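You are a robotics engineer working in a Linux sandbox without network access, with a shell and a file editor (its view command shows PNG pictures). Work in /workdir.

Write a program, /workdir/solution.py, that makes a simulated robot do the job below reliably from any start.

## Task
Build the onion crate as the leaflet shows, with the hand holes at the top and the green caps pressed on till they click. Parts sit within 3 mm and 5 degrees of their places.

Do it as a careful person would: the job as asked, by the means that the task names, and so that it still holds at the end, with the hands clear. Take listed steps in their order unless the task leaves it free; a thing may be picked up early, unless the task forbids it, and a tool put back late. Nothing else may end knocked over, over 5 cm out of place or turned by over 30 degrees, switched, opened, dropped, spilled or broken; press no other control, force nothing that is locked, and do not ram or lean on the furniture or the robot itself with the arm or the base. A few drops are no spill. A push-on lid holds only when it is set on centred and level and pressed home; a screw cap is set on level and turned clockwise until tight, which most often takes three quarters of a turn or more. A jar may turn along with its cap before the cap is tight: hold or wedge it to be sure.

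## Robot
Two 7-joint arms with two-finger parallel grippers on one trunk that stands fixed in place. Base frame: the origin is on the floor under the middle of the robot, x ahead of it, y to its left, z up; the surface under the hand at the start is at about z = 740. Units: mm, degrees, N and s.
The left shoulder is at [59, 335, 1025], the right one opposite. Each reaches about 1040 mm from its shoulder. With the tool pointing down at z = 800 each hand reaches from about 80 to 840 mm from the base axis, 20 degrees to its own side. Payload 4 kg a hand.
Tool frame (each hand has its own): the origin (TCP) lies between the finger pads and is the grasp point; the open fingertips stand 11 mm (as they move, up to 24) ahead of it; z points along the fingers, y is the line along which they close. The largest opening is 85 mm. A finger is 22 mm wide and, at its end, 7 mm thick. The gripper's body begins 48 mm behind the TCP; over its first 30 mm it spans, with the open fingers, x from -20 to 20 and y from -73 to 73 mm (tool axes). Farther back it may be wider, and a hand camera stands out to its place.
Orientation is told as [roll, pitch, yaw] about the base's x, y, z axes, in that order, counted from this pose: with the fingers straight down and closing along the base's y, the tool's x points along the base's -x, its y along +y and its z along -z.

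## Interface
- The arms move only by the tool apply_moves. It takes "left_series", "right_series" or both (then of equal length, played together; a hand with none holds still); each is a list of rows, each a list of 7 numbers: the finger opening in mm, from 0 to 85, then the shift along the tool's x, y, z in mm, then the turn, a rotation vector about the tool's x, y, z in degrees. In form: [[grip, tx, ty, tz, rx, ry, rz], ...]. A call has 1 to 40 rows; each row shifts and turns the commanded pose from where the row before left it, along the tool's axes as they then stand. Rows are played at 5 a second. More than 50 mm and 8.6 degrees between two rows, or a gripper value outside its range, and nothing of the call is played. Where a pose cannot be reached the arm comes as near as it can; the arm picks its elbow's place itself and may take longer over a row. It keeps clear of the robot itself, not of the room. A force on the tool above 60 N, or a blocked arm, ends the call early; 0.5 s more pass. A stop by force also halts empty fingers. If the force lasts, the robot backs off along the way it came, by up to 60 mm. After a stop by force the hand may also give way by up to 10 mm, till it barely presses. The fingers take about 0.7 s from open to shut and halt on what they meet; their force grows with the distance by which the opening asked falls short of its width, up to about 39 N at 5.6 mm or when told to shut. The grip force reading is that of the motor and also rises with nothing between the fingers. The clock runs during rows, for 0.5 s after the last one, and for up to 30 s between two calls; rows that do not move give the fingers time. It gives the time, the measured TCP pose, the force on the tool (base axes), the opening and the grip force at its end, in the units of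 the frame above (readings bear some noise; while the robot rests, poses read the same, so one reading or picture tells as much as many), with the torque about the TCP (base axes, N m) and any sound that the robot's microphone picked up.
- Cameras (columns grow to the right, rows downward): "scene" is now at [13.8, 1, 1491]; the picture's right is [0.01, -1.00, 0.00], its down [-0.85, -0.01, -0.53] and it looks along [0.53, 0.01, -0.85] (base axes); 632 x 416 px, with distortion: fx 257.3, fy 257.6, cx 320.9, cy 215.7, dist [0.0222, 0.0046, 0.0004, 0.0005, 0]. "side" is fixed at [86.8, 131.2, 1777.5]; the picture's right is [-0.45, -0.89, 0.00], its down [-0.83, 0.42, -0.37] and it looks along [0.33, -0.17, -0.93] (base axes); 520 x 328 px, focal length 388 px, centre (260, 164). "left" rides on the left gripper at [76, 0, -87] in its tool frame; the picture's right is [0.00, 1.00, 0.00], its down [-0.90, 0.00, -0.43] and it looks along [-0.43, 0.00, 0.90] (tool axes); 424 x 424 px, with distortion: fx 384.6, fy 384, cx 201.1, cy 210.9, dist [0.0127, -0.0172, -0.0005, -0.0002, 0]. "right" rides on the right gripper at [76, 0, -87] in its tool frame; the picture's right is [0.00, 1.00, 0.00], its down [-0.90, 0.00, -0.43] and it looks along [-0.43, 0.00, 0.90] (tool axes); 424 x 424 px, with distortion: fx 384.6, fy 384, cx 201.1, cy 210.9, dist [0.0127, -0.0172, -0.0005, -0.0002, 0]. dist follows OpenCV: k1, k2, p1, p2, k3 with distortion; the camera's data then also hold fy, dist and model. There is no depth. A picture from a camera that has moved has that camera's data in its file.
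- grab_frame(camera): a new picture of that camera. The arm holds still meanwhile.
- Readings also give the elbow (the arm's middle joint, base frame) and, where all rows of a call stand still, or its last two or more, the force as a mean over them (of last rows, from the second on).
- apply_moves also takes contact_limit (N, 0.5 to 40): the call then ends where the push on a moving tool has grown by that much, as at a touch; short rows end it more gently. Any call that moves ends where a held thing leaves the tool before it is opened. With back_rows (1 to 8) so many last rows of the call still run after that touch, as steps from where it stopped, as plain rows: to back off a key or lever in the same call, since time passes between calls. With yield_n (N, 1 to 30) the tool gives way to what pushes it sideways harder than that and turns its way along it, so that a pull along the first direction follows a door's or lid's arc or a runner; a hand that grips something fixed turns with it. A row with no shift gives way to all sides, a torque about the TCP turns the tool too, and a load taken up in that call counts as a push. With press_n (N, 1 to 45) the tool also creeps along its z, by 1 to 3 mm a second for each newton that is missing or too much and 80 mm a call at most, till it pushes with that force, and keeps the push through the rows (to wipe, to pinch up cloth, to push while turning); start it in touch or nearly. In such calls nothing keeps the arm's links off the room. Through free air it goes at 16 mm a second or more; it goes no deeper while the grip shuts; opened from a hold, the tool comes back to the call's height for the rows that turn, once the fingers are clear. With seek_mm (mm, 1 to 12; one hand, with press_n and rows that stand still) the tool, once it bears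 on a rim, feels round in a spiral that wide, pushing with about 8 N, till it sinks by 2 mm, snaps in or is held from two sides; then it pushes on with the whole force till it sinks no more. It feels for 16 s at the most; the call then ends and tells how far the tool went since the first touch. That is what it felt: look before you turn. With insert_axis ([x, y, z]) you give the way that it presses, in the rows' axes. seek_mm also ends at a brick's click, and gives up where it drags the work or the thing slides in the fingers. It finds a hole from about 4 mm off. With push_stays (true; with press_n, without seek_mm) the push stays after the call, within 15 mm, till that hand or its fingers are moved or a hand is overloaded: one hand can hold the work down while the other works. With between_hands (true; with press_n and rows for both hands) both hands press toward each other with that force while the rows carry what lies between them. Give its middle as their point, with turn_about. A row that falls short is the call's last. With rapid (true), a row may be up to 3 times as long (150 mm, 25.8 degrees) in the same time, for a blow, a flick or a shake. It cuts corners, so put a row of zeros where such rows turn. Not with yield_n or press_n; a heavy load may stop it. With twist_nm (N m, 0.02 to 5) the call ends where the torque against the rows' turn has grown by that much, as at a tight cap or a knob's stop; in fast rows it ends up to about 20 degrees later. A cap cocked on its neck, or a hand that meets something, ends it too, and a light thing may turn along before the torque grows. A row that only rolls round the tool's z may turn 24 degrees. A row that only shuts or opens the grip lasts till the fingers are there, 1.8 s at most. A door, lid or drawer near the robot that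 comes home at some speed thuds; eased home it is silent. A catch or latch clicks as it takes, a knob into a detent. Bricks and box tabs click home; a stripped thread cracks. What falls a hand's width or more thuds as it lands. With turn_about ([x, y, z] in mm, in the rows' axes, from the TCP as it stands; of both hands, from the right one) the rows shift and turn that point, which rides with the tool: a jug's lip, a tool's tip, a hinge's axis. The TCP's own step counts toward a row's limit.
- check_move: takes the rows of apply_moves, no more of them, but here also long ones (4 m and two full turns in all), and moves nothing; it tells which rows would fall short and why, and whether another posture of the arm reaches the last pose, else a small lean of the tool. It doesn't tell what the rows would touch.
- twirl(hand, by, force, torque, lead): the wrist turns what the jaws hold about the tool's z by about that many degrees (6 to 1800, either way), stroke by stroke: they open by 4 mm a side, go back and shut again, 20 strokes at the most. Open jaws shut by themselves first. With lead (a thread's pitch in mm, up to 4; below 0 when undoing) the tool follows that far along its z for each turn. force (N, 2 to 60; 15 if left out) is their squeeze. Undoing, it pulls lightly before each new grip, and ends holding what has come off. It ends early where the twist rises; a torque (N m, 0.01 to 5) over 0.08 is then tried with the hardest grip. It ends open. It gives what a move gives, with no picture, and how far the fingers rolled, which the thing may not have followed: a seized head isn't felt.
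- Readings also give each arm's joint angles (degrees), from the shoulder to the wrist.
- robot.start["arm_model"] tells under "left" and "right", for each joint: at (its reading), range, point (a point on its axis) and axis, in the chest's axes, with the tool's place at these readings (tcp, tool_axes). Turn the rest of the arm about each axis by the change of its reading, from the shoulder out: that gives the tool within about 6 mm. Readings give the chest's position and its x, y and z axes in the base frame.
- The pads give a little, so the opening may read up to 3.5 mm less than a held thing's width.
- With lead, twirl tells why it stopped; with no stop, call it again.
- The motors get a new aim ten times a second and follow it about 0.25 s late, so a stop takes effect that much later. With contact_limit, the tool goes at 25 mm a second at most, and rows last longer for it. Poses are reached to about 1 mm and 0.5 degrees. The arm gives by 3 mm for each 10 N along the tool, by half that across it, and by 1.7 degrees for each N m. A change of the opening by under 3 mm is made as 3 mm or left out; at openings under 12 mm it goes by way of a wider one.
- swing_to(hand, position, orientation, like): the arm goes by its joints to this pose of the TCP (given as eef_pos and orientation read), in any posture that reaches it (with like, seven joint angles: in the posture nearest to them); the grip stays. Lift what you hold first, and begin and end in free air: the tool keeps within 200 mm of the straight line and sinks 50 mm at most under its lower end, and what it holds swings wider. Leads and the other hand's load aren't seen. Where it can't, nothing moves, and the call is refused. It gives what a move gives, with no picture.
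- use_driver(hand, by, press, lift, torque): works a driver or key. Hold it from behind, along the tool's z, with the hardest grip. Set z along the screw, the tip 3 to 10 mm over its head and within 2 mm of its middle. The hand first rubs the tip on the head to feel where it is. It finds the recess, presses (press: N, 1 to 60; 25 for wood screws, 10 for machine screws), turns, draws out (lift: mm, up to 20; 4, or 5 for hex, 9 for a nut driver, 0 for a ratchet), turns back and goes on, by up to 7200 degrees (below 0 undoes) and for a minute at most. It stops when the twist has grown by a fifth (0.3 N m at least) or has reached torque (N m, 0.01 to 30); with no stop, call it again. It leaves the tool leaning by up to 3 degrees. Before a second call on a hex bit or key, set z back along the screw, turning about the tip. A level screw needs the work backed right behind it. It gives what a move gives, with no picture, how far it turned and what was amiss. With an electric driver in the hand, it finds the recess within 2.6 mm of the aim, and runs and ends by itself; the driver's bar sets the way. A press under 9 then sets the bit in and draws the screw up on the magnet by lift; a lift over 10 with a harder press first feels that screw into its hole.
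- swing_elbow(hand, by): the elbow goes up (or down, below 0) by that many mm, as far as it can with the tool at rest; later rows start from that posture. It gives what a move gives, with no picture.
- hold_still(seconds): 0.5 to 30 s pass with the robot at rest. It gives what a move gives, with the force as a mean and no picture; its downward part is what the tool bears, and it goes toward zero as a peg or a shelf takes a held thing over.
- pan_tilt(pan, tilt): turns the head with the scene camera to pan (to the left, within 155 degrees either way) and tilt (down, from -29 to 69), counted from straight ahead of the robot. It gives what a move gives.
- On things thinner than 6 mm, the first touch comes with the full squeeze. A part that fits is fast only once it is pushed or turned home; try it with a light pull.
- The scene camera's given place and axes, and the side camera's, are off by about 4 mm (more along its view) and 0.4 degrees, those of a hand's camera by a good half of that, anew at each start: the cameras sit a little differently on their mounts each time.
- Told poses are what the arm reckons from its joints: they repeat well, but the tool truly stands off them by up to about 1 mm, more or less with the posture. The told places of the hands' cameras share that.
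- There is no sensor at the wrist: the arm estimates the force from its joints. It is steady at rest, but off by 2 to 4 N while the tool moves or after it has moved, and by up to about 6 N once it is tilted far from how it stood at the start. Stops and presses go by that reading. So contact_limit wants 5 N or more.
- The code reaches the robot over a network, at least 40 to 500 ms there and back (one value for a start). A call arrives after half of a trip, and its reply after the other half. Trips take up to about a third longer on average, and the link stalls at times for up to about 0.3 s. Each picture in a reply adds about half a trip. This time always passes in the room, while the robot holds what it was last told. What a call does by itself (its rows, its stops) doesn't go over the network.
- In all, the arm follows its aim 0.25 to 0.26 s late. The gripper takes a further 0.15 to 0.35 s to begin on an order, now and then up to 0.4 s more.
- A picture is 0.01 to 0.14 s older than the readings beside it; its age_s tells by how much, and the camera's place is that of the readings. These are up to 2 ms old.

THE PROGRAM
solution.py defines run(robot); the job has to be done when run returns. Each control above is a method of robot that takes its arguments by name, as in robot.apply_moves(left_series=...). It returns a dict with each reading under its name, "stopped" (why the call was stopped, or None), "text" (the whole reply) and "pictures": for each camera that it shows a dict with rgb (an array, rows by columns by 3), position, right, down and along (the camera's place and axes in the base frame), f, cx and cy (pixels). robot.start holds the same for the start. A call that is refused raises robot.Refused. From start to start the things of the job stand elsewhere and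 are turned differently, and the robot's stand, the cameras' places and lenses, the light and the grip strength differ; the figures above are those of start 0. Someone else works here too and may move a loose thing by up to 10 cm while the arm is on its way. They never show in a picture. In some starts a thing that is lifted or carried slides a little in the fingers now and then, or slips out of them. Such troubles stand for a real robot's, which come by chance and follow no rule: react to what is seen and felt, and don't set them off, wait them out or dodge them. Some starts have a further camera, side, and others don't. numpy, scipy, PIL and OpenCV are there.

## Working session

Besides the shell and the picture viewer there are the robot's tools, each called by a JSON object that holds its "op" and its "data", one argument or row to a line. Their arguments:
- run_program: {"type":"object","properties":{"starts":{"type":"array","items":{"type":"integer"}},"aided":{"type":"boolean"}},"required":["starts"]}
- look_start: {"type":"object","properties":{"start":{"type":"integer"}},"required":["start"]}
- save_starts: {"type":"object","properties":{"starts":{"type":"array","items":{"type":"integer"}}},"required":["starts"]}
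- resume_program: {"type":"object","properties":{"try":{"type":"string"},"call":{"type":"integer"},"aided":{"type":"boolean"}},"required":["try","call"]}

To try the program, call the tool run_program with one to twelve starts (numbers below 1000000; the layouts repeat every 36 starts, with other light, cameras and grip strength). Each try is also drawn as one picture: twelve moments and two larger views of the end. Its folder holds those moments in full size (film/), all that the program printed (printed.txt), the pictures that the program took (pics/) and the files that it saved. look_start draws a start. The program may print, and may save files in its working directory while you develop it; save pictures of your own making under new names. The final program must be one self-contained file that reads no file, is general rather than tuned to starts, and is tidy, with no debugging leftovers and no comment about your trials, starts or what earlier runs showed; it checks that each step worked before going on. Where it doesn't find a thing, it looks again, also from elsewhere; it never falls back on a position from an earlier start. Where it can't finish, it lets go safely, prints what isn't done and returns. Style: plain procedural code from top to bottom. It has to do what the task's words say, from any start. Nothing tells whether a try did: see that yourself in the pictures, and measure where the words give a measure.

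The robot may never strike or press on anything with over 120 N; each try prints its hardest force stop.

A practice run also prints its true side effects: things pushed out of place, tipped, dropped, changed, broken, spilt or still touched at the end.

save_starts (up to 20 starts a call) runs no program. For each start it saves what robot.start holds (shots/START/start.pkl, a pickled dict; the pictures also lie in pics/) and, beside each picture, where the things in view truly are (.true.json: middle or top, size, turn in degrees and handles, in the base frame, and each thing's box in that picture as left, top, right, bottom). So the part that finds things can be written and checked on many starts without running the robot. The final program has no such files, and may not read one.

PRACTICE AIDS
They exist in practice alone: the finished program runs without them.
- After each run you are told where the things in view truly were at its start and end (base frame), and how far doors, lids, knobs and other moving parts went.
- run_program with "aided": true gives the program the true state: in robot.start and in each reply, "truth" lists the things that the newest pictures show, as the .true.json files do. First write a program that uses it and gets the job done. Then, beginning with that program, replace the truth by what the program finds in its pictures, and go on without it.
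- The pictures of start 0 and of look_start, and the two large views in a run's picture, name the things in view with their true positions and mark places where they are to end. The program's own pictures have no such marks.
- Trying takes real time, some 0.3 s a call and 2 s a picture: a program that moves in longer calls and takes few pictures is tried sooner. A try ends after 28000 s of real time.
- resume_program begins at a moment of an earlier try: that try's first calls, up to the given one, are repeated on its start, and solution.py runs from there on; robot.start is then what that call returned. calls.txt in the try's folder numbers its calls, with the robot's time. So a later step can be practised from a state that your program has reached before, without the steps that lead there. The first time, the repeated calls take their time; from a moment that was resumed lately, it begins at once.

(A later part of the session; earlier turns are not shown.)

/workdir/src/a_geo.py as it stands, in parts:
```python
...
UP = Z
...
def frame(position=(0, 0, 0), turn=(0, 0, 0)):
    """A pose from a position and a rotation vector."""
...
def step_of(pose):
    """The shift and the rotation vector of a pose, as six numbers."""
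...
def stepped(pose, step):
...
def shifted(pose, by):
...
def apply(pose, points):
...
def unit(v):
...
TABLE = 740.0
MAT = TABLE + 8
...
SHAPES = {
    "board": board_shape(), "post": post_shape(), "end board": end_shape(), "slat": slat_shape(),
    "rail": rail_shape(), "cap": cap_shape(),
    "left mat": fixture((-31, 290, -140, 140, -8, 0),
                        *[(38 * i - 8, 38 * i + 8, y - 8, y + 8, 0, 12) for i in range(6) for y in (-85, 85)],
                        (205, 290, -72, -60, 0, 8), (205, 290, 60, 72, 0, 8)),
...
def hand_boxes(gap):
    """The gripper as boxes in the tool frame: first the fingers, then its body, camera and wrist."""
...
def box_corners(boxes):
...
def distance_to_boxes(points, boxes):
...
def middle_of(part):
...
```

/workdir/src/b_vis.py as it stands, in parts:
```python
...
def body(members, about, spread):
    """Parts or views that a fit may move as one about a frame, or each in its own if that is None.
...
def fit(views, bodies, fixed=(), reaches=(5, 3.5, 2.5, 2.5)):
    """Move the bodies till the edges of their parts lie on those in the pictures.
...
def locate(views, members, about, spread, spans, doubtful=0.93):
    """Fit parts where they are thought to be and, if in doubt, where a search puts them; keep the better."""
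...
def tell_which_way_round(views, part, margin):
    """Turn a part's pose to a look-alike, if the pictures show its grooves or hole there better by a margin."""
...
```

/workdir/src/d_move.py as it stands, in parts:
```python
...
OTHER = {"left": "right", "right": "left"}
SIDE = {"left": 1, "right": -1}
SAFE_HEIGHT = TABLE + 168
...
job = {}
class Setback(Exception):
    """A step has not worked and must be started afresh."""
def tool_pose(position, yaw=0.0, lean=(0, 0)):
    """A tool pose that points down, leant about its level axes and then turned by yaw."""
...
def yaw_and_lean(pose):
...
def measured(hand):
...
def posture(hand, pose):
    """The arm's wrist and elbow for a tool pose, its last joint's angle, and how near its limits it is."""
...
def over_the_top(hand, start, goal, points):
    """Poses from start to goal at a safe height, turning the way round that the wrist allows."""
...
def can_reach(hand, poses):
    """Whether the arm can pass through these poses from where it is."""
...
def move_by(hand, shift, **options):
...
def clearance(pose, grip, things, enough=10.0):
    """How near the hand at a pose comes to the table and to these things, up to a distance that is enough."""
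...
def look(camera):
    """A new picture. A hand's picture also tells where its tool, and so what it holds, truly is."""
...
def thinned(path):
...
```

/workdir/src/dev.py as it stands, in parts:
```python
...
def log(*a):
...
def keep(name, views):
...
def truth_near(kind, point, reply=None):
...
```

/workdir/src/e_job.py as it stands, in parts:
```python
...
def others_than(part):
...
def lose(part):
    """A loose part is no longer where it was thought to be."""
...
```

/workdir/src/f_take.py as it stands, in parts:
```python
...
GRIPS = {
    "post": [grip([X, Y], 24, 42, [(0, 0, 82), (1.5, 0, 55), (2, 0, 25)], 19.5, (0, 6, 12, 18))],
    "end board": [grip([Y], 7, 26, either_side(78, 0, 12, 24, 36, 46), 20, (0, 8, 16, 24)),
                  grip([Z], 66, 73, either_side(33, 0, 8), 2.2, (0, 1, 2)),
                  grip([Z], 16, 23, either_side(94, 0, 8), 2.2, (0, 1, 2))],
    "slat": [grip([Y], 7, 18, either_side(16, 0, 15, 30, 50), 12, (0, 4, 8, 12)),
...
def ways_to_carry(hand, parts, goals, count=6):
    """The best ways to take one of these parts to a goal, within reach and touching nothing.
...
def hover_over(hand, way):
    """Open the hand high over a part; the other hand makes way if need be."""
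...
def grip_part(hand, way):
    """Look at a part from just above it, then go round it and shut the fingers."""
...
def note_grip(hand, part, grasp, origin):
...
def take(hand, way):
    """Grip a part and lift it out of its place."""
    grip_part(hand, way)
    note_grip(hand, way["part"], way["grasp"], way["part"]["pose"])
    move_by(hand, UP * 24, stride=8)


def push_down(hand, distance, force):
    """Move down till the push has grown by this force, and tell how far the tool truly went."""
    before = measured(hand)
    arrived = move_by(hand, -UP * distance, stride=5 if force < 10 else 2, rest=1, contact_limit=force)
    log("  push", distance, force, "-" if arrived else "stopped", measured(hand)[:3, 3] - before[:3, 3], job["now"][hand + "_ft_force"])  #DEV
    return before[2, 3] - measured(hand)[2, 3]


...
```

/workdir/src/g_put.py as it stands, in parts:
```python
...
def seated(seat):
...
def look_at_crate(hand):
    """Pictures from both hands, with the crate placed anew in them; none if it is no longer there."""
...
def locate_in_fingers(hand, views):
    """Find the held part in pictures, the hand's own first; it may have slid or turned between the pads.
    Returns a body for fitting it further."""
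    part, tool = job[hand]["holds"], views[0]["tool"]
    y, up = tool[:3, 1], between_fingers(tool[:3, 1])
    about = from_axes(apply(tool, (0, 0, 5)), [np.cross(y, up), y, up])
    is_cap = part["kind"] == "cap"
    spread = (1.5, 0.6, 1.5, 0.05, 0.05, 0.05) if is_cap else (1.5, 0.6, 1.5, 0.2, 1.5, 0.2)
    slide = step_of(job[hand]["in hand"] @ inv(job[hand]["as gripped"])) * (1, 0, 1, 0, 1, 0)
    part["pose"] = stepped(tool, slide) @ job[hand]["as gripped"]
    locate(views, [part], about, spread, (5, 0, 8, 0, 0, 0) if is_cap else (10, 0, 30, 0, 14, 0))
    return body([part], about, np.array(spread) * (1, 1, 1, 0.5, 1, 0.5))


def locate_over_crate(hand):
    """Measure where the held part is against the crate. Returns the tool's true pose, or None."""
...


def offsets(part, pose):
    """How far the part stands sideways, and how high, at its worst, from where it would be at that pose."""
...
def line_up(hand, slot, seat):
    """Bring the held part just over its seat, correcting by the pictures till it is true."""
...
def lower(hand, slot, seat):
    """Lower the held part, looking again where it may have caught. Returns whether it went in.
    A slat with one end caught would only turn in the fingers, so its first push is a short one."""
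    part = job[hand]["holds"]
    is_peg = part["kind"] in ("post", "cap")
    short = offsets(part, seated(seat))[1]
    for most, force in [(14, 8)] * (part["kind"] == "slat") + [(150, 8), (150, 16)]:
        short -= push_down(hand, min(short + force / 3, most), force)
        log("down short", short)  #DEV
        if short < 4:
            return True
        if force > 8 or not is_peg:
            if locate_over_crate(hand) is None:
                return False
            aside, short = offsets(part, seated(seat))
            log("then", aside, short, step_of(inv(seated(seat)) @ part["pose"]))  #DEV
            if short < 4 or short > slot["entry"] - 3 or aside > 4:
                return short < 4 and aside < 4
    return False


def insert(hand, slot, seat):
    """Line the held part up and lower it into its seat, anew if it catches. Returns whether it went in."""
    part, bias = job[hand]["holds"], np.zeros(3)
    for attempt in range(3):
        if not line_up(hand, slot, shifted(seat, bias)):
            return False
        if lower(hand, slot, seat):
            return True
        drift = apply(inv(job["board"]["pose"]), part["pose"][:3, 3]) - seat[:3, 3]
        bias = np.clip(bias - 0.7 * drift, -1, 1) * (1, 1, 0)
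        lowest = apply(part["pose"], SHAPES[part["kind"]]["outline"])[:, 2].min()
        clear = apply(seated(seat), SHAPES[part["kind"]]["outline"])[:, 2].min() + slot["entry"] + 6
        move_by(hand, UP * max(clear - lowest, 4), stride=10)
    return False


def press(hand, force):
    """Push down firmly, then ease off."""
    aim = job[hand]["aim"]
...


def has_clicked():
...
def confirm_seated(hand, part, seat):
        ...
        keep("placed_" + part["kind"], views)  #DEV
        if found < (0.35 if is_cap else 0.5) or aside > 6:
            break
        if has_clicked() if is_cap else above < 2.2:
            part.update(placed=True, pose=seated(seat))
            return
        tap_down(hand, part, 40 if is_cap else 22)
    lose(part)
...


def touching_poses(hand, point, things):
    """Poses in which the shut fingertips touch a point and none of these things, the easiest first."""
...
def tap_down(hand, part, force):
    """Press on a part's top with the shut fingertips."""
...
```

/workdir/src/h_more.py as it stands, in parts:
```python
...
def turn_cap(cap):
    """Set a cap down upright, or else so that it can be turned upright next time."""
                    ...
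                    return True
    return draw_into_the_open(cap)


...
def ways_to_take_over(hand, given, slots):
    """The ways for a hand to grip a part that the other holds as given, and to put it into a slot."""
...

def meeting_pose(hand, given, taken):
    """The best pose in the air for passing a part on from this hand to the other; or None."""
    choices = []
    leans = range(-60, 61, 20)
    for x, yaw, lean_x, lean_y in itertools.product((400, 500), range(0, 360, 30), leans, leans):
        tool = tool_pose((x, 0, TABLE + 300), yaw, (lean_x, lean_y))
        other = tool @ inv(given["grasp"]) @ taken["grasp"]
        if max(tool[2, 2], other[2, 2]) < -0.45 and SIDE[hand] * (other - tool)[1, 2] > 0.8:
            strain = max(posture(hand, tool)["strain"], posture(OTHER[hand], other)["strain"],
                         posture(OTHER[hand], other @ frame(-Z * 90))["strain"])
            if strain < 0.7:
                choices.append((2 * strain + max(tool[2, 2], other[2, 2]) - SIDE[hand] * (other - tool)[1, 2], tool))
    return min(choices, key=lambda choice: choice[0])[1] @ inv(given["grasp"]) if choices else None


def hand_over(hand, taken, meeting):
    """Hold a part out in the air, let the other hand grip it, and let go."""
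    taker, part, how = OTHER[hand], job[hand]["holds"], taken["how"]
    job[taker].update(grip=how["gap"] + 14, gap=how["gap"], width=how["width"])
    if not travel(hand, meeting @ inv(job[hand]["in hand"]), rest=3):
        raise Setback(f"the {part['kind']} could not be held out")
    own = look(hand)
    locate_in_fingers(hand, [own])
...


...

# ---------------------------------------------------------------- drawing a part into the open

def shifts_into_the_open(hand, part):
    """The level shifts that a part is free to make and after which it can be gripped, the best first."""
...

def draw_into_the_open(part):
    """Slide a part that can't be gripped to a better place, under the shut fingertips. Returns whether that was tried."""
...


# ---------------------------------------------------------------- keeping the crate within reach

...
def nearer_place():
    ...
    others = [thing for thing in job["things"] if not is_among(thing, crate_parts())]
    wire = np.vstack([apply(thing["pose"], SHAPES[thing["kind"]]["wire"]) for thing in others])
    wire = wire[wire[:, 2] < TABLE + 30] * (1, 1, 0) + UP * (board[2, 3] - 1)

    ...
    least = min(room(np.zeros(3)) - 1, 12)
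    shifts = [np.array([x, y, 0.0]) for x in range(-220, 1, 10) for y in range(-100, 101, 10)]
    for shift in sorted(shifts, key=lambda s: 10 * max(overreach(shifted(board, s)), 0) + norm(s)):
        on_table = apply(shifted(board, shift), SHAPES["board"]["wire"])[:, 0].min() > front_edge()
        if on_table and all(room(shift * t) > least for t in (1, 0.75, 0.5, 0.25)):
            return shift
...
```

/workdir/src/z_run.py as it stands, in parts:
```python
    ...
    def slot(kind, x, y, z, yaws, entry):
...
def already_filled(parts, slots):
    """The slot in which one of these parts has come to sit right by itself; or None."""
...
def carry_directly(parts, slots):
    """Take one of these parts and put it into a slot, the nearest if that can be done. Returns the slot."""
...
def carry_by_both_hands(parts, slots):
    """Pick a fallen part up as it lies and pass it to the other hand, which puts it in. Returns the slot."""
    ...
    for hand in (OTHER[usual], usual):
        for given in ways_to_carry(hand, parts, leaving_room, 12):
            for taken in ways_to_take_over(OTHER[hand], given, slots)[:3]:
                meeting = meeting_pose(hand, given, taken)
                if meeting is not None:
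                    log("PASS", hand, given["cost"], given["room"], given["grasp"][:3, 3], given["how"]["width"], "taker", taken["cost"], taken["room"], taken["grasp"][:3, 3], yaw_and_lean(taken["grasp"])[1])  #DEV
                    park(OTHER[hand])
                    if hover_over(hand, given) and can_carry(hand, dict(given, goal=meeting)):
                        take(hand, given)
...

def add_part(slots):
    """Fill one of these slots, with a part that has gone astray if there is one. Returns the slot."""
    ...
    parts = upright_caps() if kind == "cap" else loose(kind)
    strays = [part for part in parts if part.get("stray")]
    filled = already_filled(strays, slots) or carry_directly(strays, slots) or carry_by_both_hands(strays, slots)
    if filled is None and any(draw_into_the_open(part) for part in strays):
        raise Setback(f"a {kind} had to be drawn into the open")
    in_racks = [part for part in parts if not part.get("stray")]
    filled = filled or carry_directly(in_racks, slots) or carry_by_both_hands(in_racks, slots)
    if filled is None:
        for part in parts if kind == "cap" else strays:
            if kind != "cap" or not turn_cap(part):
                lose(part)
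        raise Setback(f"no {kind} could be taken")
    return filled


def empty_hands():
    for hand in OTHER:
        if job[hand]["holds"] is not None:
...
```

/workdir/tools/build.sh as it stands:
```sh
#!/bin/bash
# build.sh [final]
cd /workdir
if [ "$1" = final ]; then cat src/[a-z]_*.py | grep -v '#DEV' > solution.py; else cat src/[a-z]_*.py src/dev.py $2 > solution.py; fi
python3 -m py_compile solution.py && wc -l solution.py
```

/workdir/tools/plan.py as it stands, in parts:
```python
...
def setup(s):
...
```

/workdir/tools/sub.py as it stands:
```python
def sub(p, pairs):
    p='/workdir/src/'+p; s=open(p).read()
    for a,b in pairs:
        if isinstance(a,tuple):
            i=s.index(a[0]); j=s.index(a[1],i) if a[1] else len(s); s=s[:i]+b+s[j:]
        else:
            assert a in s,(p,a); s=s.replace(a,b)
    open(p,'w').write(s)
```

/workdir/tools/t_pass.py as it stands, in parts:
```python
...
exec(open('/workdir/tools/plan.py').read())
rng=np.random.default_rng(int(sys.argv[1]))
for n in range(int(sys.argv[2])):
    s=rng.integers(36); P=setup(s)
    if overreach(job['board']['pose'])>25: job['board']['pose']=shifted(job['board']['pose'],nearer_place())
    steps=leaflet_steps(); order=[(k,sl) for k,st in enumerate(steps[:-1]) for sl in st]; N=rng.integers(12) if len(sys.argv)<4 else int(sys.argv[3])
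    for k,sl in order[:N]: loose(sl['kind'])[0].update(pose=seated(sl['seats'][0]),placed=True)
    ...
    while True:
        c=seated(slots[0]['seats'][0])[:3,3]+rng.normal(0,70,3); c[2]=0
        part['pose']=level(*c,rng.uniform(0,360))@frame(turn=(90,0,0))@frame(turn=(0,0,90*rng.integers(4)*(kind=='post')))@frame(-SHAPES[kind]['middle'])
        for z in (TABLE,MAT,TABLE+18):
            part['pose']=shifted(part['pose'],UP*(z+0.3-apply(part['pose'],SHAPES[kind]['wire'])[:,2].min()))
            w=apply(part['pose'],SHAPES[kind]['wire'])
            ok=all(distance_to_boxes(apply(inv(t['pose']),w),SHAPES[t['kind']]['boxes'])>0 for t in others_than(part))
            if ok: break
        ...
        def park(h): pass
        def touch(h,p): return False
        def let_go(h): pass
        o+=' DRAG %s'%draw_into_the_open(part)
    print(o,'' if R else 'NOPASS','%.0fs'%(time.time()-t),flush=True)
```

```bash
cd /workdir; grep -E "INJECTED|SETBACK|FOUND|PASS|DRAG|pressing|draw|CHECKPOINT|mat | board \[|turn | cap \[" runs/020_start35/log.txt | cut -c1-200
```

```text
  10.7 board [628.14 132.91 758.     0.     0.   -12.26] 0.99
  10.7 left mat [469.   423.36 748.     0.     0.     0.94] 0.87
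  10.7 right mat [ 559.14 -148.32  748.      0.      0.     -1.06] 0.79
  61.4 board [-0.63 -8.73 -0.    0.    0.    0.32] 0.99 354.63 [625.67 124.52 758.     0.    -0.   -11.93]
  61.4 CHECKPOINT call 30 post 4 cpu 7.69
 114.7 CHECKPOINT call 60 post 3 cpu 10.49
 114.7 draw 100.67 [-60. -20.   0.] 40.77
 131.7 drawn [3.4, -0.2, 2.0] [0.27, -0.19, -0.24]
 144.5 board [ 2.94 -0.36 -0.   -0.   -0.   -0.31] 0.96 330.93 [571.47 106.2  758.    -0.    -0.   -11.99]
 195.9 CHECKPOINT call 105 post 2 cpu 14.21
 195.9 draw 45.38 [0. 0. 0.] 45.38
 258.7 CHECKPOINT call 145 post 1 cpu 17.45
 258.7 draw 44.33 [0. 0. 0.] 44.33
 313.2 CHECKPOINT call 182 end board 2 cpu 21.26
 313.2 draw 44.86 [0. 0. 0.] 44.86
 323.4 take end board [-0.16 -0.06  0.   -0.07  0.   -0.18] found 0.97 185 lag [-0.83 -2.15  2.13] (array([-0.84, -0.03, -0.  ]), -90.0, 0)
 331.4 INJECTED drop of end board [562.2, -25.5, 1000.5] on board [  18.76 -131.84  242.5 ] thud
 336.8 SETBACK the end board slipped from the fingers
 359.3 board [ 0.41 -0.92 -0.   -0.    0.    0.03] 0.89 239.09 [571.43 106.37 758.    -0.     0.   -11.96]
 382.6 FOUND end board [555.37  52.39 760.64] on board [  -9.93 -107.14    2.57    5.44  124.3   124.45] (array([-0.37, -0.39,  0.36]), -17.0, 90)
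 382.6 draw 45.03 [  0. -80.   0.] -1.17
 410.1 drawn [1.1, 7.5, 2.9] [0.46, 0.6, 0.69]
 425.4 board [-20.06  18.43   0.     0.    -0.     7.64] 0.33 245.9 [553.93  54.75 758.    -0.     0.    -4.2 ]
 428.9 board [-17.56  26.14  -0.    -0.    -0.    11.86] 0.83 171.37 [557.96  61.78 758.    -0.     0.     0.02]
 432.1 board [ 0.21 -0.07 -0.   -0.    0.    0.01] 0.87 241.1 [558.17  61.71 758.    -0.     0.     0.03]
 432.1 PASS left 2.21 (1.5, 1) [-11.93  24.3   94.  ] 16 taker 1.34 (3.4, 16) [36.   -0.   97.92] [0. 0.]
 450.2 take end board [-0.1  -0.   -0.37 -0.    0.18 -0.  ] found 0.07 230 lag [ 0.86  0.56 -0.43] (array([ -3.2 , -39.06,   0.36]), -2.0, 90)
 450.2 SETBACK the end board is not where it was
 458.7 board [ 0.07  0.03 -0.   -0.    0.   -0.02] 0.84 235.32 [558.24  61.74 758.    -0.     0.     0.01]
 476.3 FOUND end board [551.41  12.14 761.36] on board [  -8.12 -100.33    3.41    2.4   126.26  126.14] (array([ 0.59,  0.86, -0.36]), -2.0, 90)
 476.3 PASS left 2.15 (2.1, 1) [11.79 24.32 94.  ] 16 taker 1.34 (3.4, 16) [-36.     0.    97.92] [0. 0.]
 499.8 take end board [ 0.55  0.07 -0.39  0.07 -0.1  -0.01] found 1.0 192 lag [0.53 0.53 0.31] (array([ 1.06,  1.23, -0.36]), -2.0, 90)
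 549.5 board [ 0.31  0.31 -0.   -0.    0.    0.09] 0.89 234.21 [557.98  61.81 758.    -0.     0.     0.03]
 582.6 CHECKPOINT call 302 end board 1 cpu 70.31
 595.9 take end board [-6.24 -1.91 -0.01  0.01  0.03  1.76] found 0.66 198 lag [-1.16 -1.76  0.89] (array([-0.98,  0.08,  0.  ]), -90.0, 0)
 628.5 CHECKPOINT call 327 slat 2 cpu 72.25
 686.3 CHECKPOINT call 360 slat 1 cpu 77.15
 733.3 CHECKPOINT call 388 slat 2 cpu 82.63
 781.2 CHECKPOINT call 420 slat 1 cpu 86.95
 824.9 INJECTED drop of slat [557.8, -3.9, 817.4] on board [ -1.24 -64.95  59.4 ] None
 832.6 CHECKPOINT call 452 slat 2 cpu 92.46
 853.1 SETBACK the slat slipped from the fingers
 872.6 board [ 0.55  0.07  0.    0.   -0.    0.1 ] 0.77 75.62 [558.6   61.32 758.    -0.     0.     0.14]
 890.9 FOUND slat [547.8  315.83 763.43] on board [-23.74 245.21   3.98  58.16  85.35 103.33] (array([ 0.2 ,  0.17, -0.43]), -57.0, 96)
 890.9 PASS left 2.19 (9.6, 0) [56.06 20.96 17.  ] 27 taker 0.08 (4.2, 0) [-0.   -0.   27.92] [0. 0.]
 903.5 PASS left 2.19 (9.6, 0) [56.06 20.96 17.  ] 27 taker 0.08 (4.2, 0) [ 0.    0.   27.92] [0. 0.]
 954.9 board [ 0.57 -0.26  0.    0.   -0.   -0.02] 0.76 75.49 [558.5   61.31 758.    -0.     0.     0.14]
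 990.6 CHECKPOINT call 532 slat 1 cpu 108.89
1044.9 CHECKPOINT call 563 rail 2 cpu 113.9
1078.7 INJECTED drop of rail [558.1, 126.1, 875.3] on board [ -0.24  65.43 117.3 ] None
1087.7 CHECKPOINT call 591 rail 1 cpu 118.25
1126.0 CHECKPOINT call 616 cap 4 cpu 121.66
1152.3 cap [ 593.57 -325.64  751.96] tilt 0.0 [-0.  0.  1.] 0.8
1163.7 take cap [ 0.33 -0.59  0.    0.   -0.   -0.  ] found 0.79 32 lag [1.16 1.15 1.81] (array([-74.9 , 276.23,   7.04]), -22.0, 0)
1228.0 CHECKPOINT call 673 cap 3 cpu 130.8
1251.1 cap [ 465.74 -198.76  758.5 ] tilt 0.0 [-0.  0.  1.] 0.76
1267.4 take cap [ 0.02 -0.9  -0.   -0.    0.    0.  ] found 0.9 40 lag [ 0.4   0.37 -0.82] (array([ 53.24, 149.66,   0.5 ]), -22.0, 0)
1324.7 CHECKPOINT call 725 cap 2 cpu 141.09
1349.3 cap [ 444.8  -149.85  758.13] tilt 0.0 [0. 0. 1.] 0.83
1361.7 take cap [-0.48  0.89 -0.    0.    0.   -0.  ] found 0.92 36 lag [ 0.13 -1.15 -0.49] (array([74.68, 98.96,  0.87]), -22.0, 0)
1372.2 SETBACK the cap slipped from the fingers
1394.7 board [-0.62 -1.07  0.    0.   -0.   -0.09] 0.74 0.0 [558.8   61.35 758.     0.     0.    -0.15]
1419.2 cap [ 524.51 -114.77  760.38] tilt 130.03 [ 0.76 -0.06 -0.64] 0.75
1419.2 turn right 0.83 (1.3, 4) leans [ -0. -10.] [-0.   14.03] to [ 553.08 -207.9   781.17] [ 0.48 -0.83 -0.28]
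1427.2 take cap [ 0.23 -0.17 -0.27  0.   -0.   -0.  ] found 0.85 39 lag [ 0.17 -0.92 -1.19] (array([-5.14, 64.92, -1.38]), -22.0, 0)
1464.4 cap [ 555.43 -209.96  777.82] tilt 92.17 [ 0.46 -0.89 -0.04] 0.79
1464.4 turn right 4.75 (1.2, 0) leans [-0. 45.] [ -0.   -35.17] to [ 558.6  -215.08  767.27] [-0.   -0.21  0.98]
1471.5 take cap [-0.05 -0.55  1.25  0.   -0.   -0.  ] found 0.78 59 lag [ 0.42  0.27 -0.02] (array([-36.53, 161.32, -18.82]), -22.0, 0)
1509.5 cap [ 559.03 -215.72  776.25] tilt 0.0 [-0.  0.  1.] 0.77
1521.1 take cap [ 0.55  0.46  0.   -0.    0.   -0.  ] found 0.92 38 lag [-1.27  0.18 -0.74] (array([-40.58, 165.26, -17.25]), -22.0, 0)
1552.0 CHECKPOINT call 846 cap 1 cpu 162.96
1578.6 cap [519.45 -48.91 759.11] tilt 0.0 [-0.  0.  1.] 0.81
1578.6 DRAG right cap [-45.   -77.94   0.  ] 0 11.5 (np.float64(90.0), array([0., 0.]))
1624.1    pressing [-1.1, -2.3, 5.6]
1633.2 SETBACK no cap could be taken
1642.8 board [-0.47  0.06  0.    0.    0.   -0.33] 0.67 0.0 [558.12  61.18 758.     0.     0.    -0.08]
1666.7 cap [511.44 -58.44 759.07] tilt 0.0 [-0.  0.  1.] 0.49
1666.7 DRAG right cap [-77.94 -45.     0.  ] 0 11.5 (np.float64(90.0), array([0., 0.]))
1704.9    pressing [-0.6, -1.9, 5.8]
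1714.1 SETBACK no cap could be taken
1724.4 board [ 0.22 -0.07  0.    0.    0.   -0.01] 0.71 0.0 [558.34  61.1  758.     0.     0.    -0.09]
1748.5 cap [493.39 -69.09 759.12] tilt 135.31 [-0.09 -0.7  -0.71] 0.81
1748.5 turn right 0.97 (1.3, 0) leans [  0. -10.] [ 0.   19.31] to [ 553.08 -207.9   781.17] [ 0.48 -0.83 -0.28]
1755.2 take cap [ 0.13 -0.36 -0.13  0.   -0.   -0.  ] found 0.88 39 lag [-1.22 -0.07 -0.34] (array([-0.07, -0.14,  0.88]), -77.0, 138)
1792.3 cap [ 558.29 -214.05  776.88] tilt 116.66 [ 0.43 -0.78 -0.45] 0.73
1792.3 turn right 7.68 (1.4, 0) leans [  0. -55.] [-0.   49.66] to [ 560.1  -155.54  769.62] [-0.1   0.18  0.98]
1809.9 take cap [ 0.64  0.4  -1.28  0.   -0.   -0.  ] found 0.52 50 lag [ 0.92 -0.35  0.19] (array([ 0.06, -2.4 ,  1.12]), -14.0, 106)
1850.7 cap [ 561.15 -153.76  776.61] tilt 0.0 [0. 0. 1.] 0.8
1865.9 take cap [-1.37  0.51 -0.   -0.    0.   -0.  ] found 0.95 38 lag [-0.46 -0.38 -0.26] (array([ 0.22, -0.75,  0.39]), -76.0, 0)
```

```bash
cd /workdir; cp -r src src_v3; cat > /tmp/e.py <<'E'
exec(open('tools/sub.py').read())
sub('f_take.py',[
('''    """Grip a part and lift it out of its place."""
    grip_part(hand, way)
    note_grip(hand, way["part"], way["grasp"], way["part"]["pose"])
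''','''    """Grip a part and lift it out of its place. A cap's seat in the fingers shows best while it still stands."""
    part, grasp = way["part"], way["grasp"]
    grip_part(hand, way)
    if part["kind"] == "cap":
        view = look(hand)
        fit([view], [body([part], frame(middle_of(part)), (0.5, 0.5, 0, 0, 0, 0))], reaches=(4, 3, 2.5))
        grasp = inv(part["pose"]) @ view["tool"]
        log("   in fingers", step_of(inv(way["grasp"]) @ grasp), part["found"])  #DEV
        keep("gripped_cap", [view])  #DEV
    note_grip(hand, part, grasp, part["pose"])
'''),
('''stride=5 if force < 10 else 2, rest=1''','''stride=5 if distance > 35 else 2, rest=1'''),
])
sub('g_put.py',[
(('''    is_cap = part["kind"] == "cap"
    spread = (1.5, 0.6''','''def locate_over_crate'''),'''    spread, spans, moves = (1.5, 0.6, 1.5, 0.2, 1.5, 0.2), (10, 0, 30, 0, 14, 0), (1, 0, 1, 0, 1, 0)
    if part["kind"] == "cap":
        spread, spans, moves = (0.1, 0.3, 1.5, 0, 0, 0), (0, 0, 8, 0, 0, 0), 0
    slide = step_of(job[hand]["in hand"] @ inv(job[hand]["as gripped"])) * moves
    part["pose"] = stepped(tool, slide) @ job[hand]["as gripped"]
    locate(views, [part], about, spread, spans)
    return body([part], about, np.array(spread) * (1, 1, 1, 0.5, 1, 0.5))


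'''),
(('''    """Lower the held part, looking again''','''def press('''),'''    """Lower the held part, looking again where it may have caught. Returns whether it went in.
    A slat or a cap that has caught would only turn in the fingers, so it isn't pushed on."""
    part = job[hand]["holds"]
    short = offsets(part, seated(seat))[1]
    for most, force in {"slat": [(14, 8), (150, 8), (150, 16)], "cap": [(150, 7)]}.get(part["kind"], [(150, 8), (150, 16)]):
        short -= push_down(hand, min(short + force / 3, most), force)
        log("down short", short)  #DEV
        if short < 4:
            return True
        if force > 8 or part["kind"] != "post":
            if locate_over_crate(hand) is None:
                return False
            aside, short = offsets(part, seated(seat))
            log("then", aside, short, step_of(inv(seated(seat)) @ part["pose"]))  #DEV
            if short < 4 or short > slot["entry"] - 3 or aside > 4:
                return short < 4 and aside < 4
    return False


def insert(hand, slot, seat):
    """Line the held part up and lower it into its seat, anew if it catches. Returns whether it went in."""
    part, bias = job[hand]["holds"], np.zeros(3)
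    for side in (1, -1, 0):
        if not line_up(hand, slot, shifted(seat, bias)):
            return False
        if lower(hand, slot, seat):
            return True
        drift = apply(inv(job["board"]["pose"]), part["pose"][:3, 3]) - seat[:3, 3]
        bias = np.clip(bias - 0.7 * drift, -1, 1) * (1, 1, 0)
        if part["kind"] == "cap":
            bias = 1.5 * side * np.cross(job[hand]["aim"][:3, 1], UP) @ job["board"]["pose"][:3, :3]
        lowest = apply(part["pose"], SHAPES[part["kind"]]["outline"])[:, 2].min()
        clear = apply(seated(seat), SHAPES[part["kind"]]["outline"])[:, 2].min() + slot["entry"] + 6
        move_by(hand, UP * max(clear - lowest, 4), stride=10)
    return False


'''),
('''        if found < (0.35 if is_cap else 0.5) or aside > 6:
            break
        if has_clicked() if is_cap else above < 2.2:
            part.update(placed=True, pose=seated(seat))
            return
''','''        if has_clicked() if is_cap else found > 0.5 and aside < 6 and above < 2.2:
            part.update(placed=True, pose=seated(seat))
            return
        if found < 0.35 or aside > 2.5 or abs(above) > 4.5 if is_cap else found < 0.5 or aside > 6:
            break
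'''),
])
E
python3 /tmp/e.py; sed -n '/^def confirm_seated/,/^def touching/p' src/g_put.py
```

```text
def confirm_seated(hand, part, seat):
    """See that a part that was let go sits home, and press it down if it stands proud."""
    is_cap = part["kind"] == "cap"
    for attempt in range(3):
        part["pose"] = seated(seat)
        views = look_at_crate(hand)
        if not views:
            break
        part["pose"] = seated(seat)
        found = locate(views, [part], part["pose"], (1, 1, 2) + (0.05 if is_cap else 0.7,) * 3, (2, 2, 14, 0, 0, 0), 0.75)
        tell_which_way_round(views, part, 10)
        aside, above = offsets(part, seated(seat))
        log("placed", step_of(inv(seated(seat)) @ part["pose"]), found, aside, above, job["heard"], truth_near(part["kind"], middle_of(part)))  #DEV
        keep("placed_" + part["kind"], views)  #DEV
        if has_clicked() if is_cap else found > 0.5 and aside < 6 and above < 2.2:
            part.update(placed=True, pose=seated(seat))
            return
        if found < 0.35 or aside > 2.5 or abs(above) > 4.5 if is_cap else found < 0.5 or aside > 6:
            break
        tap_down(hand, part, 40 if is_cap else 22)
    lose(part)
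    raise Setback(f"the {part['kind']} is not in its seat")


def touching_poses(hand, point, things):
```

```bash
cd /workdir; cat > /tmp/e.py <<'E'
exec(open('tools/sub.py').read())
sub('g_put.py',[
(('''def confirm_seated(''','''def touching_poses'''),'''def confirm_seated(hand, part, seat):
    """See that a part that was let go sits home, and press it down if it stands proud. A cap has to click."""
    is_cap = part["kind"] == "cap"
    for attempt in range(4):
        part["pose"] = seated(seat)
        if is_cap and has_clicked():
            return part.update(placed=True)
        views = look_at_crate(hand)
        if not views:
            break
        part["pose"] = seated(seat)
        found = locate(views, [part], part["pose"], (1, 1, 2) + (0.05 if is_cap else 0.7,) * 3, (2, 2, 14, 0, 0, 0), 0.75)
        tell_which_way_round(views, part, 10)
        aside, above = offsets(part, seated(seat))
        log("placed", step_of(inv(seated(seat)) @ part["pose"]), found, aside, above, job["heard"], truth_near(part["kind"], middle_of(part)))  #DEV
        keep("placed_" + part["kind"], views)  #DEV
        is_there = found > 0.35 and aside < 2.5 and abs(above) < 4.5 if is_cap else found > 0.5 and aside < 6
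        if is_there and not is_cap and above < 2.2:
            return part.update(placed=True, pose=seated(seat))
        if not is_there or attempt == 3:
            break
        tap_down(hand, part, 40 if is_cap else 22)
    lose(part)
    raise Setback(f"the {part['kind']} is not in its seat")


'''),
])
sub('h_more.py',[
(('''def meeting_pose(''','''def hand_over('''),'''def meeting_pose(hand, given, taken):
    """The best pose in the air for passing a part on from this hand to the other; or None."""
    taker, choices = OTHER[hand], []
    leans, corners = range(-60, 61, 20), box_corners(hand_boxes(60))
    for x, z, yaw, lean_x, lean_y in itertools.product((350, 450), (240, 300), range(0, 360, 30), leans, leans):
        tool = tool_pose((x, 0, TABLE + z), yaw, (lean_x, lean_y))
        other = tool @ inv(given["grasp"]) @ taken["grasp"]
        steepness, facing = max(tool[2, 2], other[2, 2]), SIDE[hand] * (other - tool)[1, 2]
        if steepness < -0.45 and facing > 0.8 and apply(tool, given["points"])[:, 2].min() > SAFE_HEIGHT:
            strain = max(posture(hand, tool)["strain"], posture(taker, other)["strain"],
                         posture(taker, other @ frame(-Z * 90))["strain"])
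            if strain < 0.7:
                choices.append((3 * strain + steepness - facing, other))
    for _, other in sorted(choices, key=lambda choice: choice[0])[:8]:
        waiting = other @ frame(-Z * 90)
        leeway = [pose @ frame(turn=turn) for pose in (waiting, other) for turn in (5 * X, 5 * Y, -5 * X, -5 * Y)]
        if can_reach(taker, thinned(over_the_top(taker, job[taker]["aim"], waiting, corners)) + leeway):
            return other @ inv(taken["grasp"])
    return None


'''),
(('''def draw_into_the_open(''','''# ---------------------------------------------------------------- keeping the crate'''),'''def ways_to_slide(hand, part):
    """Where the shut fingertips may touch down to slide a part into the open, as (pose, lift, shift).
    They stand behind it and push, or else they lie on its top and drag it."""
    wire, middle = apply(part["pose"], SHAPES[part["kind"]]["wire"]), middle_of(part)
    shifts, touches = shifts_into_the_open(hand, part)[:8], []
    for shift in shifts:
        behind, aside = (middle - wire) @ unit(shift), (middle - wire) @ np.cross(unit(shift), UP)
        reach = behind[np.abs(aside) < 16].max()
        for floor in (2, 10):
            point = np.r_[(middle - (reach + 15) * unit(shift))[:2], wire[:, 2].min() + floor]
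            touches.append((point, job["things"], 2, shift + 7 * unit(shift)))
    top = np.ptp(SHAPES[part["kind"]]["wire"], axis=0).min() / 2 * UP
    touches += [(apply(part["pose"], (x, 0, z)) + top, others_than(part), -2.5, shift)
                for shift in shifts for _, x, z in sorted(GRIPS[part["kind"]][part["kind"] == "end board"]["points"])]
    for point, things, lift, shift in touches:
        for pose in touching_poses(hand, point, things):
            path = [shifted(pose, shift * t) for t in (0.25, 0.5, 0.75, 1)]
            if all(clearance(step, 0, others_than(part)) > 0 and posture(hand, step)["strain"] < 1 for step in path):
                yield pose, lift, shift
                break


def slide_into_the_open(part):
    """Slide a part that can't be gripped to a better place, each time in another way. Returns whether that was tried."""
    hand = "left" if middle_of(part)[1] > 0 else "right"
    ways = list(itertools.islice(ways_to_slide(hand, part), 2 * part.get("slides", 0) + 1))
    if not ways:
        return False
    pose, lift, shift = ways[-1]
    log("SLIDE", hand, part["kind"], shift, lift, pose[:3, 3] - middle_of(part), yaw_and_lean(pose))  #DEV
    part["slides"] = part.get("slides", 0) + 1
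    park(OTHER[hand])
    if touch(hand, pose):
        move_by(hand, lift * UP, rest=2)
        log("   pressing", job["now"][hand + "_ft_force"], measured(hand)[:3, 3] - pose[:3, 3])  #DEV
        move_by(hand, shift, stride=5, contact_limit=18)
    let_go(hand)
    lose(part)
    return True


'''),
('''    return draw_into_the_open(cap)''','''    return slide_into_the_open(cap)'''),
('''drawing a part into the open''','''sliding a part into the open'''),
(('''    wire = np.vstack([apply(thing["pose"], SHAPES[thing["kind"]]["wire"]) for thing in others])''','''    shifts = [np.array([x, y, 0.0])'''),'''    wires = [apply(thing["pose"], SHAPES[thing["kind"]]["wire"]) * (1, 1, 0) + UP * (board[2, 3] - 1) for thing in others]

    def room(shift):
        back = inv(shifted(board, shift))
        return np.array([distance_to_boxes(apply(back, wire), SHAPES["board"]["boxes"]) for wire in wires])

    least = np.clip(room(np.zeros(3)) - 1, 0, [28 if thing["kind"] == "cap" else 12 for thing in others])
'''),
('''all(room(shift * t) > least for t''','''all((room(shift * t) > least).all() for t'''),
])
sub('z_run.py',[
('''        for given in ways_to_carry(hand, parts, leaving_room, 12):
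            for taken in ways_to_take_over(OTHER[hand], given, slots)[:3]:
''','''        for given in ways_to_carry(hand, parts, leaving_room, 12):
            for taken in ways_to_take_over(OTHER[hand], given, slots)[:3]:
                park(OTHER[hand])
'''),
('''                    park(OTHER[hand])
                    if hover_over(hand, given)''','''                    if hover_over(hand, given)'''),
(('''    strays = [part for part in parts if part.get("stray")]''','''def empty_hands'''),'''    strays = [part for part in parts if part.get("stray")]
    in_racks = [part for part in parts if not part.get("stray")]
    filled = already_filled(strays, slots) or carry_directly(strays, slots) or carry_by_both_hands(strays, slots)
    if filled is None and not any(is_at_the_crate(part) and slide_into_the_open(part) for part in strays):
        filled = carry_directly(in_racks, slots) or carry_by_both_hands(in_racks, slots)
        if filled is None:
            for part in parts if kind == "cap" else strays:
                if turn_cap(part) if kind == "cap" else slide_into_the_open(part):
                    break
                lose(part)
    if filled is None:
        raise Setback(f"no {kind} could be taken as it lay")
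    return filled


'''),
('''def add_part(slots):''','''def is_at_the_crate(part):
    wire = apply(inv(job["board"]["pose"]) @ part["pose"], SHAPES[part["kind"]]["wire"])
    return distance_to_boxes(wire * (1, 1, 0), SHAPES["board"]["boxes"]) < 15


def add_part(slots):'''),
])
E
python3 /tmp/e.py; sed -i 's/draw_into_the_open/slide_into_the_open/' tools/t_pass.py; grep -n "draw_into" src/*.py
```

```text
(no output)
```

```bash
cd /workdir; python3 - <<'E'
t=open('tools/t_pass.py').read()
t=t.replace("rng=np.random","def can_reach(h,p): return True\nrng=np.random",1).replace("P=setup(s)\n","P=setup(s)\n    for h in OTHER: job[h]['aim']=tool_pose((400,SIDE[h]*520,1080),SIDE[h]*90)\n",1)
t=t.replace("c=seated(slots[0]['seats'][0])[:3,3]+rng.normal(0,70,3); c[2]=0","home=middle_of(part) if 'h0' not in part else part['h0']; part['h0']=home; c=home+(seated(slots[0]['seats'][0])[:3,3]-home)*rng.uniform(0,1)+rng.normal(0,40,3); c[2]=0")
open('tools/t_pass.py','w').write(t)
E
nproc; for s in 1 2 3 4; do (OMP_NUM_THREADS=1 timeout 500 python3 tools/t_pass.py $s 12 > /tmp/p$s.txt 2>&1 &) ; done; sleep 240; cat /tmp/p[1-4].txt | cut -c1-230
```

```text
2
17 N6 slat at [558  99 761] board [38 63  3]: direct [] 0s r12 pass 0 c1.7 w27 [51 21 17] / c0.2 [-15   0  27] lean 0 lift 0; rolls -120 -104  5s
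29 N3 post at [412 -90 752] board [ 113 -143   -5]: direct [] 0s l12 pass 0 c2.4 w24 [16  0 25] / c0.0 [ 0  0 86] lean 0 lift 0; rolls -124 98  1s
34 N5 end board at [ 670 -299  761] board [344  35   3]: direct [] 0s l0 r12 pass 0 c0.0 w66 [-8 14 32] / c1.3 [ 24   0 105] lean 0 lift 24; rolls 34 -89  11s
30 N2 post at [425 -51 752] board [-23 162  -5]: direct [('l', np.float64(3.1)), ('r', np.float64(1.1))] 1s l12 pass 0 c2.8 w24 [22  0 25] / c0.0 [ 0  0 86] lean 0 lift 0; rolls -116 -132  1s
30 N11 slat at [433 244 751] board [  19 -130   -6]: direct [] 0s r0 l0 (3s) DRAG False NOPASS 0s
24 N5 end board at [548  92 761] board [-19  18   3]: direct [] 0s l12 pass 0 c0.4 w66 [ 0 14 32] / c2.8 [ 36   0 107] lean 10 lift 24; rolls -34 128  7s
31 N2 post at [ 481 -160  770] board [-66 -96  12]: direct [('l', np.float64(0.9)), ('r', np.float64(0.9))] 0s l12 pass 0 c2.6 w24 [-17   0  25] / c0.0 [ 0  0 86] lean 0 lift 0; rolls 98 -6  2s
11 N0 post at [572  40 770] board [89 57 12]: direct [('l', np.float64(1.2)), ('l', np.float64(2.2)), ('l', np.float64(3.1)), ('r', np.float64(2.8)), ('r', np.float64(2.8))] 1s l12 pass 0 c2.4 w24 [16  0 25] / c0.0 [ 0  0 86] lean
31 N2 post at [ 505 -147  770] board [-39 -90  12]: direct [('r', np.float64(0.9))] 0s l12 pass 0 c2.4 w24 [-16   0  24] / c0.0 [ 0  0 86] lean 0 lift 0; rolls 98 14  1s
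27 N2 post at [ 484 -101  770] board [129   3  12]: direct [] 1s l12 pass 0 c2.2 w24 [ 0 -4 24] / c0.0 [ 0  0 86] lean 0 lift 0; rolls -81 -77  2s
13 N1 post at [566 190 770] board [-109   48   12]: direct [('l', np.float64(2.5))] 0s l12 pass 0 c2.4 w24 [16  0 25] / c0.0 [ 0  0 86] lean 0 lift 0; rolls 55 98  1s
33 N11 slat at [541 292 761] board [-218   14    3]: direct [] 0s r0 l12 pass 0 c1.4 w27 [48 22 17] / c0.2 [-2  0 29] lean 10 lift 0; rolls 9 -27  6s
30 N3 post at [305 -72 760] board [ 90 202   2]: direct [] 0s l12 pass 0 c2.2 w24 [-10   0  24] / c0.0 [ 0  0 86] lean 0 lift 0; rolls -81 13  1s
24 N4 end board at [582 -46 761] board [119  54   3]: direct [] 0s l7 pass 0 c1.4 w66 [15 18 33] / c0.3 [-24   0  81] lean 0 lift 0; rolls 8 -130  11s
3 N9 slat at [416 156 751] board [ -84 -125   -6]: direct [] 0s r12 pass 0 c1.3 w27 [-52  21  17] / c0.1 [ 0  0 27] lean 0 lift 0; rolls 26 124  2s
23 N7 slat at [372   3 761] board [ -86 -116    3]: direct [] 0s r12 pass 0 c1.4 w27 [-55  22  17] / c0.4 [-2  0 37] lean 9 lift 8; rolls 34 -119  2s
34 N9 slat at [434  18 743] board [  -9 -141  -14]: direct [] 0s r12 pass 0 c1.7 w27 [-52  21  17] / c0.1 [ 0  0 27] lean 0 lift 0; rolls 26 124  2s
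3 N0 post at [627 -21 770] board [99 78 12]: direct [('l', np.float64(1.1)), ('l', np.float64(1.1)), ('l', np.float64(3.8))] 1s l12 pass 0 c3.3 w24 [18  0 26] / c0.0 [ 0  0 86] lean 0 lift 0; rolls -81 -115  10s
21 N9 slat at [588 207 751] board [ -81 -116   -6]: direct [] 0s r0 l0 (2s) DRAG False NOPASS 0s
14 N2 post at [ 524 -121  770] board [  -8 -110   12]: direct [] 1s l12 pass 0 c2.4 w24 [ 0 16 24] / c0.0 [ 0  0 86] lean 0 lift 0; rolls 98 104  1s
8 N4 end board at [553 -91 761] board [  9 149   3]: direct [] 1s l12 pass 0 c1.4 w66 [ 0 14 33] / c1.6 [-35   0 105] lean 0 lift 24; rolls -34 88  20s
SLIDE right post [ -0. -97.   0.] 2 [-3.91 86.71 15.81] (np.float64(150.0), array([  0., -15.]))
17 N3 post at [ 367 -229  760] board [ 352 -150    2]: direct [] 0s l0 r0 (1s) DRAG True NOPASS 7s
30 N4 end board at [335  94 761] board [89 33  3]: direct [] 0s l12 pass 0 c0.8 w66 [-13  17  33] / c0.6 [24  0 81] lean 0 lift 0; rolls 120 76  5s
0 N8 slat at [509 175 751] board [-145  -25   -6]: direct [] 0s r0 l0 (2s) DRAG False NOPASS 0s
SLIDE right post [-48.5  84.    0. ] 2 [ 34.65 -60.01  13.76] (np.float64(270.0), array([0., 0.]))
29 N1 post at [434 -43 752] board [  69 -115   -5]: direct [] 1s l0 r0 (1s) DRAG True NOPASS 7s
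15 N5 end board at [599  67 761] board [-87  64   3]: direct [] 0s l0 r0 (4s) DRAG False NOPASS 21s
5 N2 post at [457  31 770] board [ 39 -71  12]: direct [('l', np.float64(4.9)), ('r', np.float64(0.6))] 0s l12 pass 0 c2.4 w24 [16  0 25] / c0.0 [ 0  0 86] lean 0 lift 0; rolls -124 98  1s
20 N11 slat at [464 146 751] board [-143  -84   -6]: direct [] 0s r12 pass 0 c1.7 w27 [52 21 16] / c0.1 [ 0  0 27] lean 0 lift 0; rolls 34 -111  2s
26 N0 post at [ 574 -123  760] board [157  -9   2]: direct [('r', np.float64(2.8))] 1s l12 pass 0 c2.7 w24 [-23   0  24] / c0.0 [ 0  0 86] lean 0 lift 0; rolls 32 4  2s
19 N5 end board at [ 458 -276  761] board [258   7   3]: direct [] 0s l0 r12 pass 0 c0.1 w66 [ 2 16 33] / c1.3 [-35   0  97] lean 0 lift 16; rolls -120 -89  12s
3 N2 post at [450  -7 770] board [ 80 -97  12]: direct [('l', np.float64(2.4)), ('r', np.float64(0.9))] 0s l12 pass 0 c2.0 w24 [-4  0 25] / c0.0 [ 0  0 86] lean 0 lift 0; rolls -81 12  1s
33 N5 end board at [ 570 -199  761] board [273  52   3]: direct [] 0s l12 pass 0 c2.1 w66 [ 9 18 33] / c1.9 [-22   0  92] lean 19 lift 8; rolls 74 -92  6s
23 N11 slat at [504 187 751] board [-255   33   -6]: direct [] 0s r12 pass 0 c1.8 w27 [-55  22  17] / c0.1 [ 0  0 27] lean 0 lift 0; rolls 26 113  1s
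SLIDE left slat [-77.94 -45.     0.  ] -2.5 [ 0.99  0.11 26.96] (np.float64(0.0), array([0., 0.]))
5 N7 slat at [414  88 743] board [ -21 -107  -14]: direct [] 0s r0 l0 (2s) DRAG True NOPASS 6s
31 N11 slat at [548 102 751] board [ 74 135  -6]: direct [] 0s r0 l0 (2s) DRAG False NOPASS 0s
7 N11 slat at [408 238 751] board [-269  -96   -6]: direct [] 0s r12 pass 0 c2.2 w27 [44 23 17] / c0.3 [-17   0  29] lean 9 lift 0; rolls 26 129  2s
26 N11 slat at [420 166 751] board [-135 -159   -6]: direct [] 0s r12 pass 0 c1.3 w27 [-51  21  17] / c0.1 [ 0  0 27] lean 0 lift 0; rolls 26 124  1s
32 N7 slat at [455 164 761] board [-138  -37    3]: direct [] 0s r9 pass 0 c2.0 w27 [59 23 17] / c0.2 [-15   0  27] lean 0 lift 0; rolls 20 -132  4s
32 N1 post at [451  86 770] board [-61 -46  12]: direct [('l', np.float64(0.9)), ('l', np.float64(2.5)), ('r', np.float64(2.8))] 1s l12 pass 0 c2.4 w24 [  0 -16  25] / c0.0 [ 0  0 86] lean 0 lift 0; rolls -81 -75  1s
5 N9 slat at [525 229 751] board [-149   17   -6]: direct [] 0s r0 l0 (2s) DRAG False NOPASS 1s
33 N8 slat at [431 307 751] board [-230  -95   -6]: direct [] 0s r0 l7 pass 0 c2.1 w27 [-51  21  17] / c0.1 [ 0  0 27] lean 0 lift 0; rolls -34 111  5s
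22 N11 slat at [539 268 751] board [-252    2   -6]: direct [] 0s r0 l12 pass 0 c1.7 w27 [-52  21  16] / c0.1 [ 0  0 27] lean 0 lift 0; rolls -34 111  1s
SLIDE left slat [-77.94 -45.     0.  ] -2.5 [-1.    0.05 26.96] (np.float64(0.0), array([0., 0.]))
19 N9 slat at [376  28 761] board [-39 -95   3]: direct [] 0s r0 l0 (2s) DRAG True NOPASS 14s
SLIDE left slat [-45.   -77.94   0.  ] -2.5 [ 1.   -0.05 26.96] (np.float64(0.0), array([0., 0.]))
2 N9 slat at [445  45 761] board [-55 -99   3]: direct [] 0s r0 l0 (4s) DRAG True NOPASS 17s
11 N11 slat at [501 283 751] board [-153  -13   -6]: direct [] 0s r0 l0 (3s) DRAG False NOPASS 6s
18 N11 slat at [499 272 751] board [-240  -32   -6]: direct [] 0s r5 pass 0 c3.7 w27 [10 23 17] / c1.0 [-32   0  33] lean 9 lift 4; rolls -122 31  6s
26 N1 post at [723  62 770] board [-26 142  12]: direct [] 0s l8 pass 0 c2.1 w24 [-5  0 24] / c0.0 [ 0  0 86] lean 0 lift 0; rolls -81 33  1s
15 N8 slat at [492 122 751] board [-142  -42   -6]: direct [] 0s r6 pass 0 c2.7 w27 [-62  23  16] / c0.1 [ 0  0 27] lean 0 lift 0; rolls -120 -98  2s
```

```bash
cd /workdir; python3 - <<'E'
t=open('tools/t_pass.py').read()
t=t.replace("for z in (TABLE,MAT,TABLE+18):","for z in (TABLE,MAT,MAT+10,MAT+12,MAT+17,MAT+18,MAT+34):")
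t=t.replace("ok=all(distance_to_boxes(apply(inv(t['pose']),w),SHAPES[t['kind']]['boxes'])>0 for t in others_than(part))","ok=all(distance_to_boxes(apply(inv(t['pose']),w),SHAPES[t['kind']]['boxes'])>0 and distance_to_boxes(apply(inv(part['pose'])@t['pose'],SHAPES[t['kind']]['wire']),SHAPES[kind]['bounds'])>0 for t in others_than(part))")
t=t.replace("    print(o,","    if not R and not D: pickle.dump((job['things'],slots,part),open('/tmp/case_%s_%d.pkl'%(sys.argv[1],n),'wb')); o+=' case %s_%d'%(sys.argv[1],n)\n    print(o,")
open('tools/t_pass.py','w').write(t)
E
for s in 1 2; do (OMP_NUM_THREADS=1 timeout 500 python3 tools/t_pass.py $s 30 > /tmp/p$s.txt 2>&1 &) ; done; sleep 200; cat /tmp/p[1-2].txt | grep -c .; cat /tmp/p[1-2].txt | grep -E "SLIDE|NOPASS" | cut -c1-230
```

```text
61
SLIDE right post [ -63.5  -109.99    0.  ] 2 [25.67 29.02 22.63] (np.float64(119.99999999999999), array([  0., -45.]))
22 N3 post at [ 520 -443  760] board [454 -78   2]: direct [] 0s l0 r2 (7s) DRAG True case 1_5 NOPASS 3s
```

```bash
cd /workdir; tools/build.sh dev; python3 -m pyflakes solution.py 2>/dev/null | head
```

```text
2205 solution.py
```

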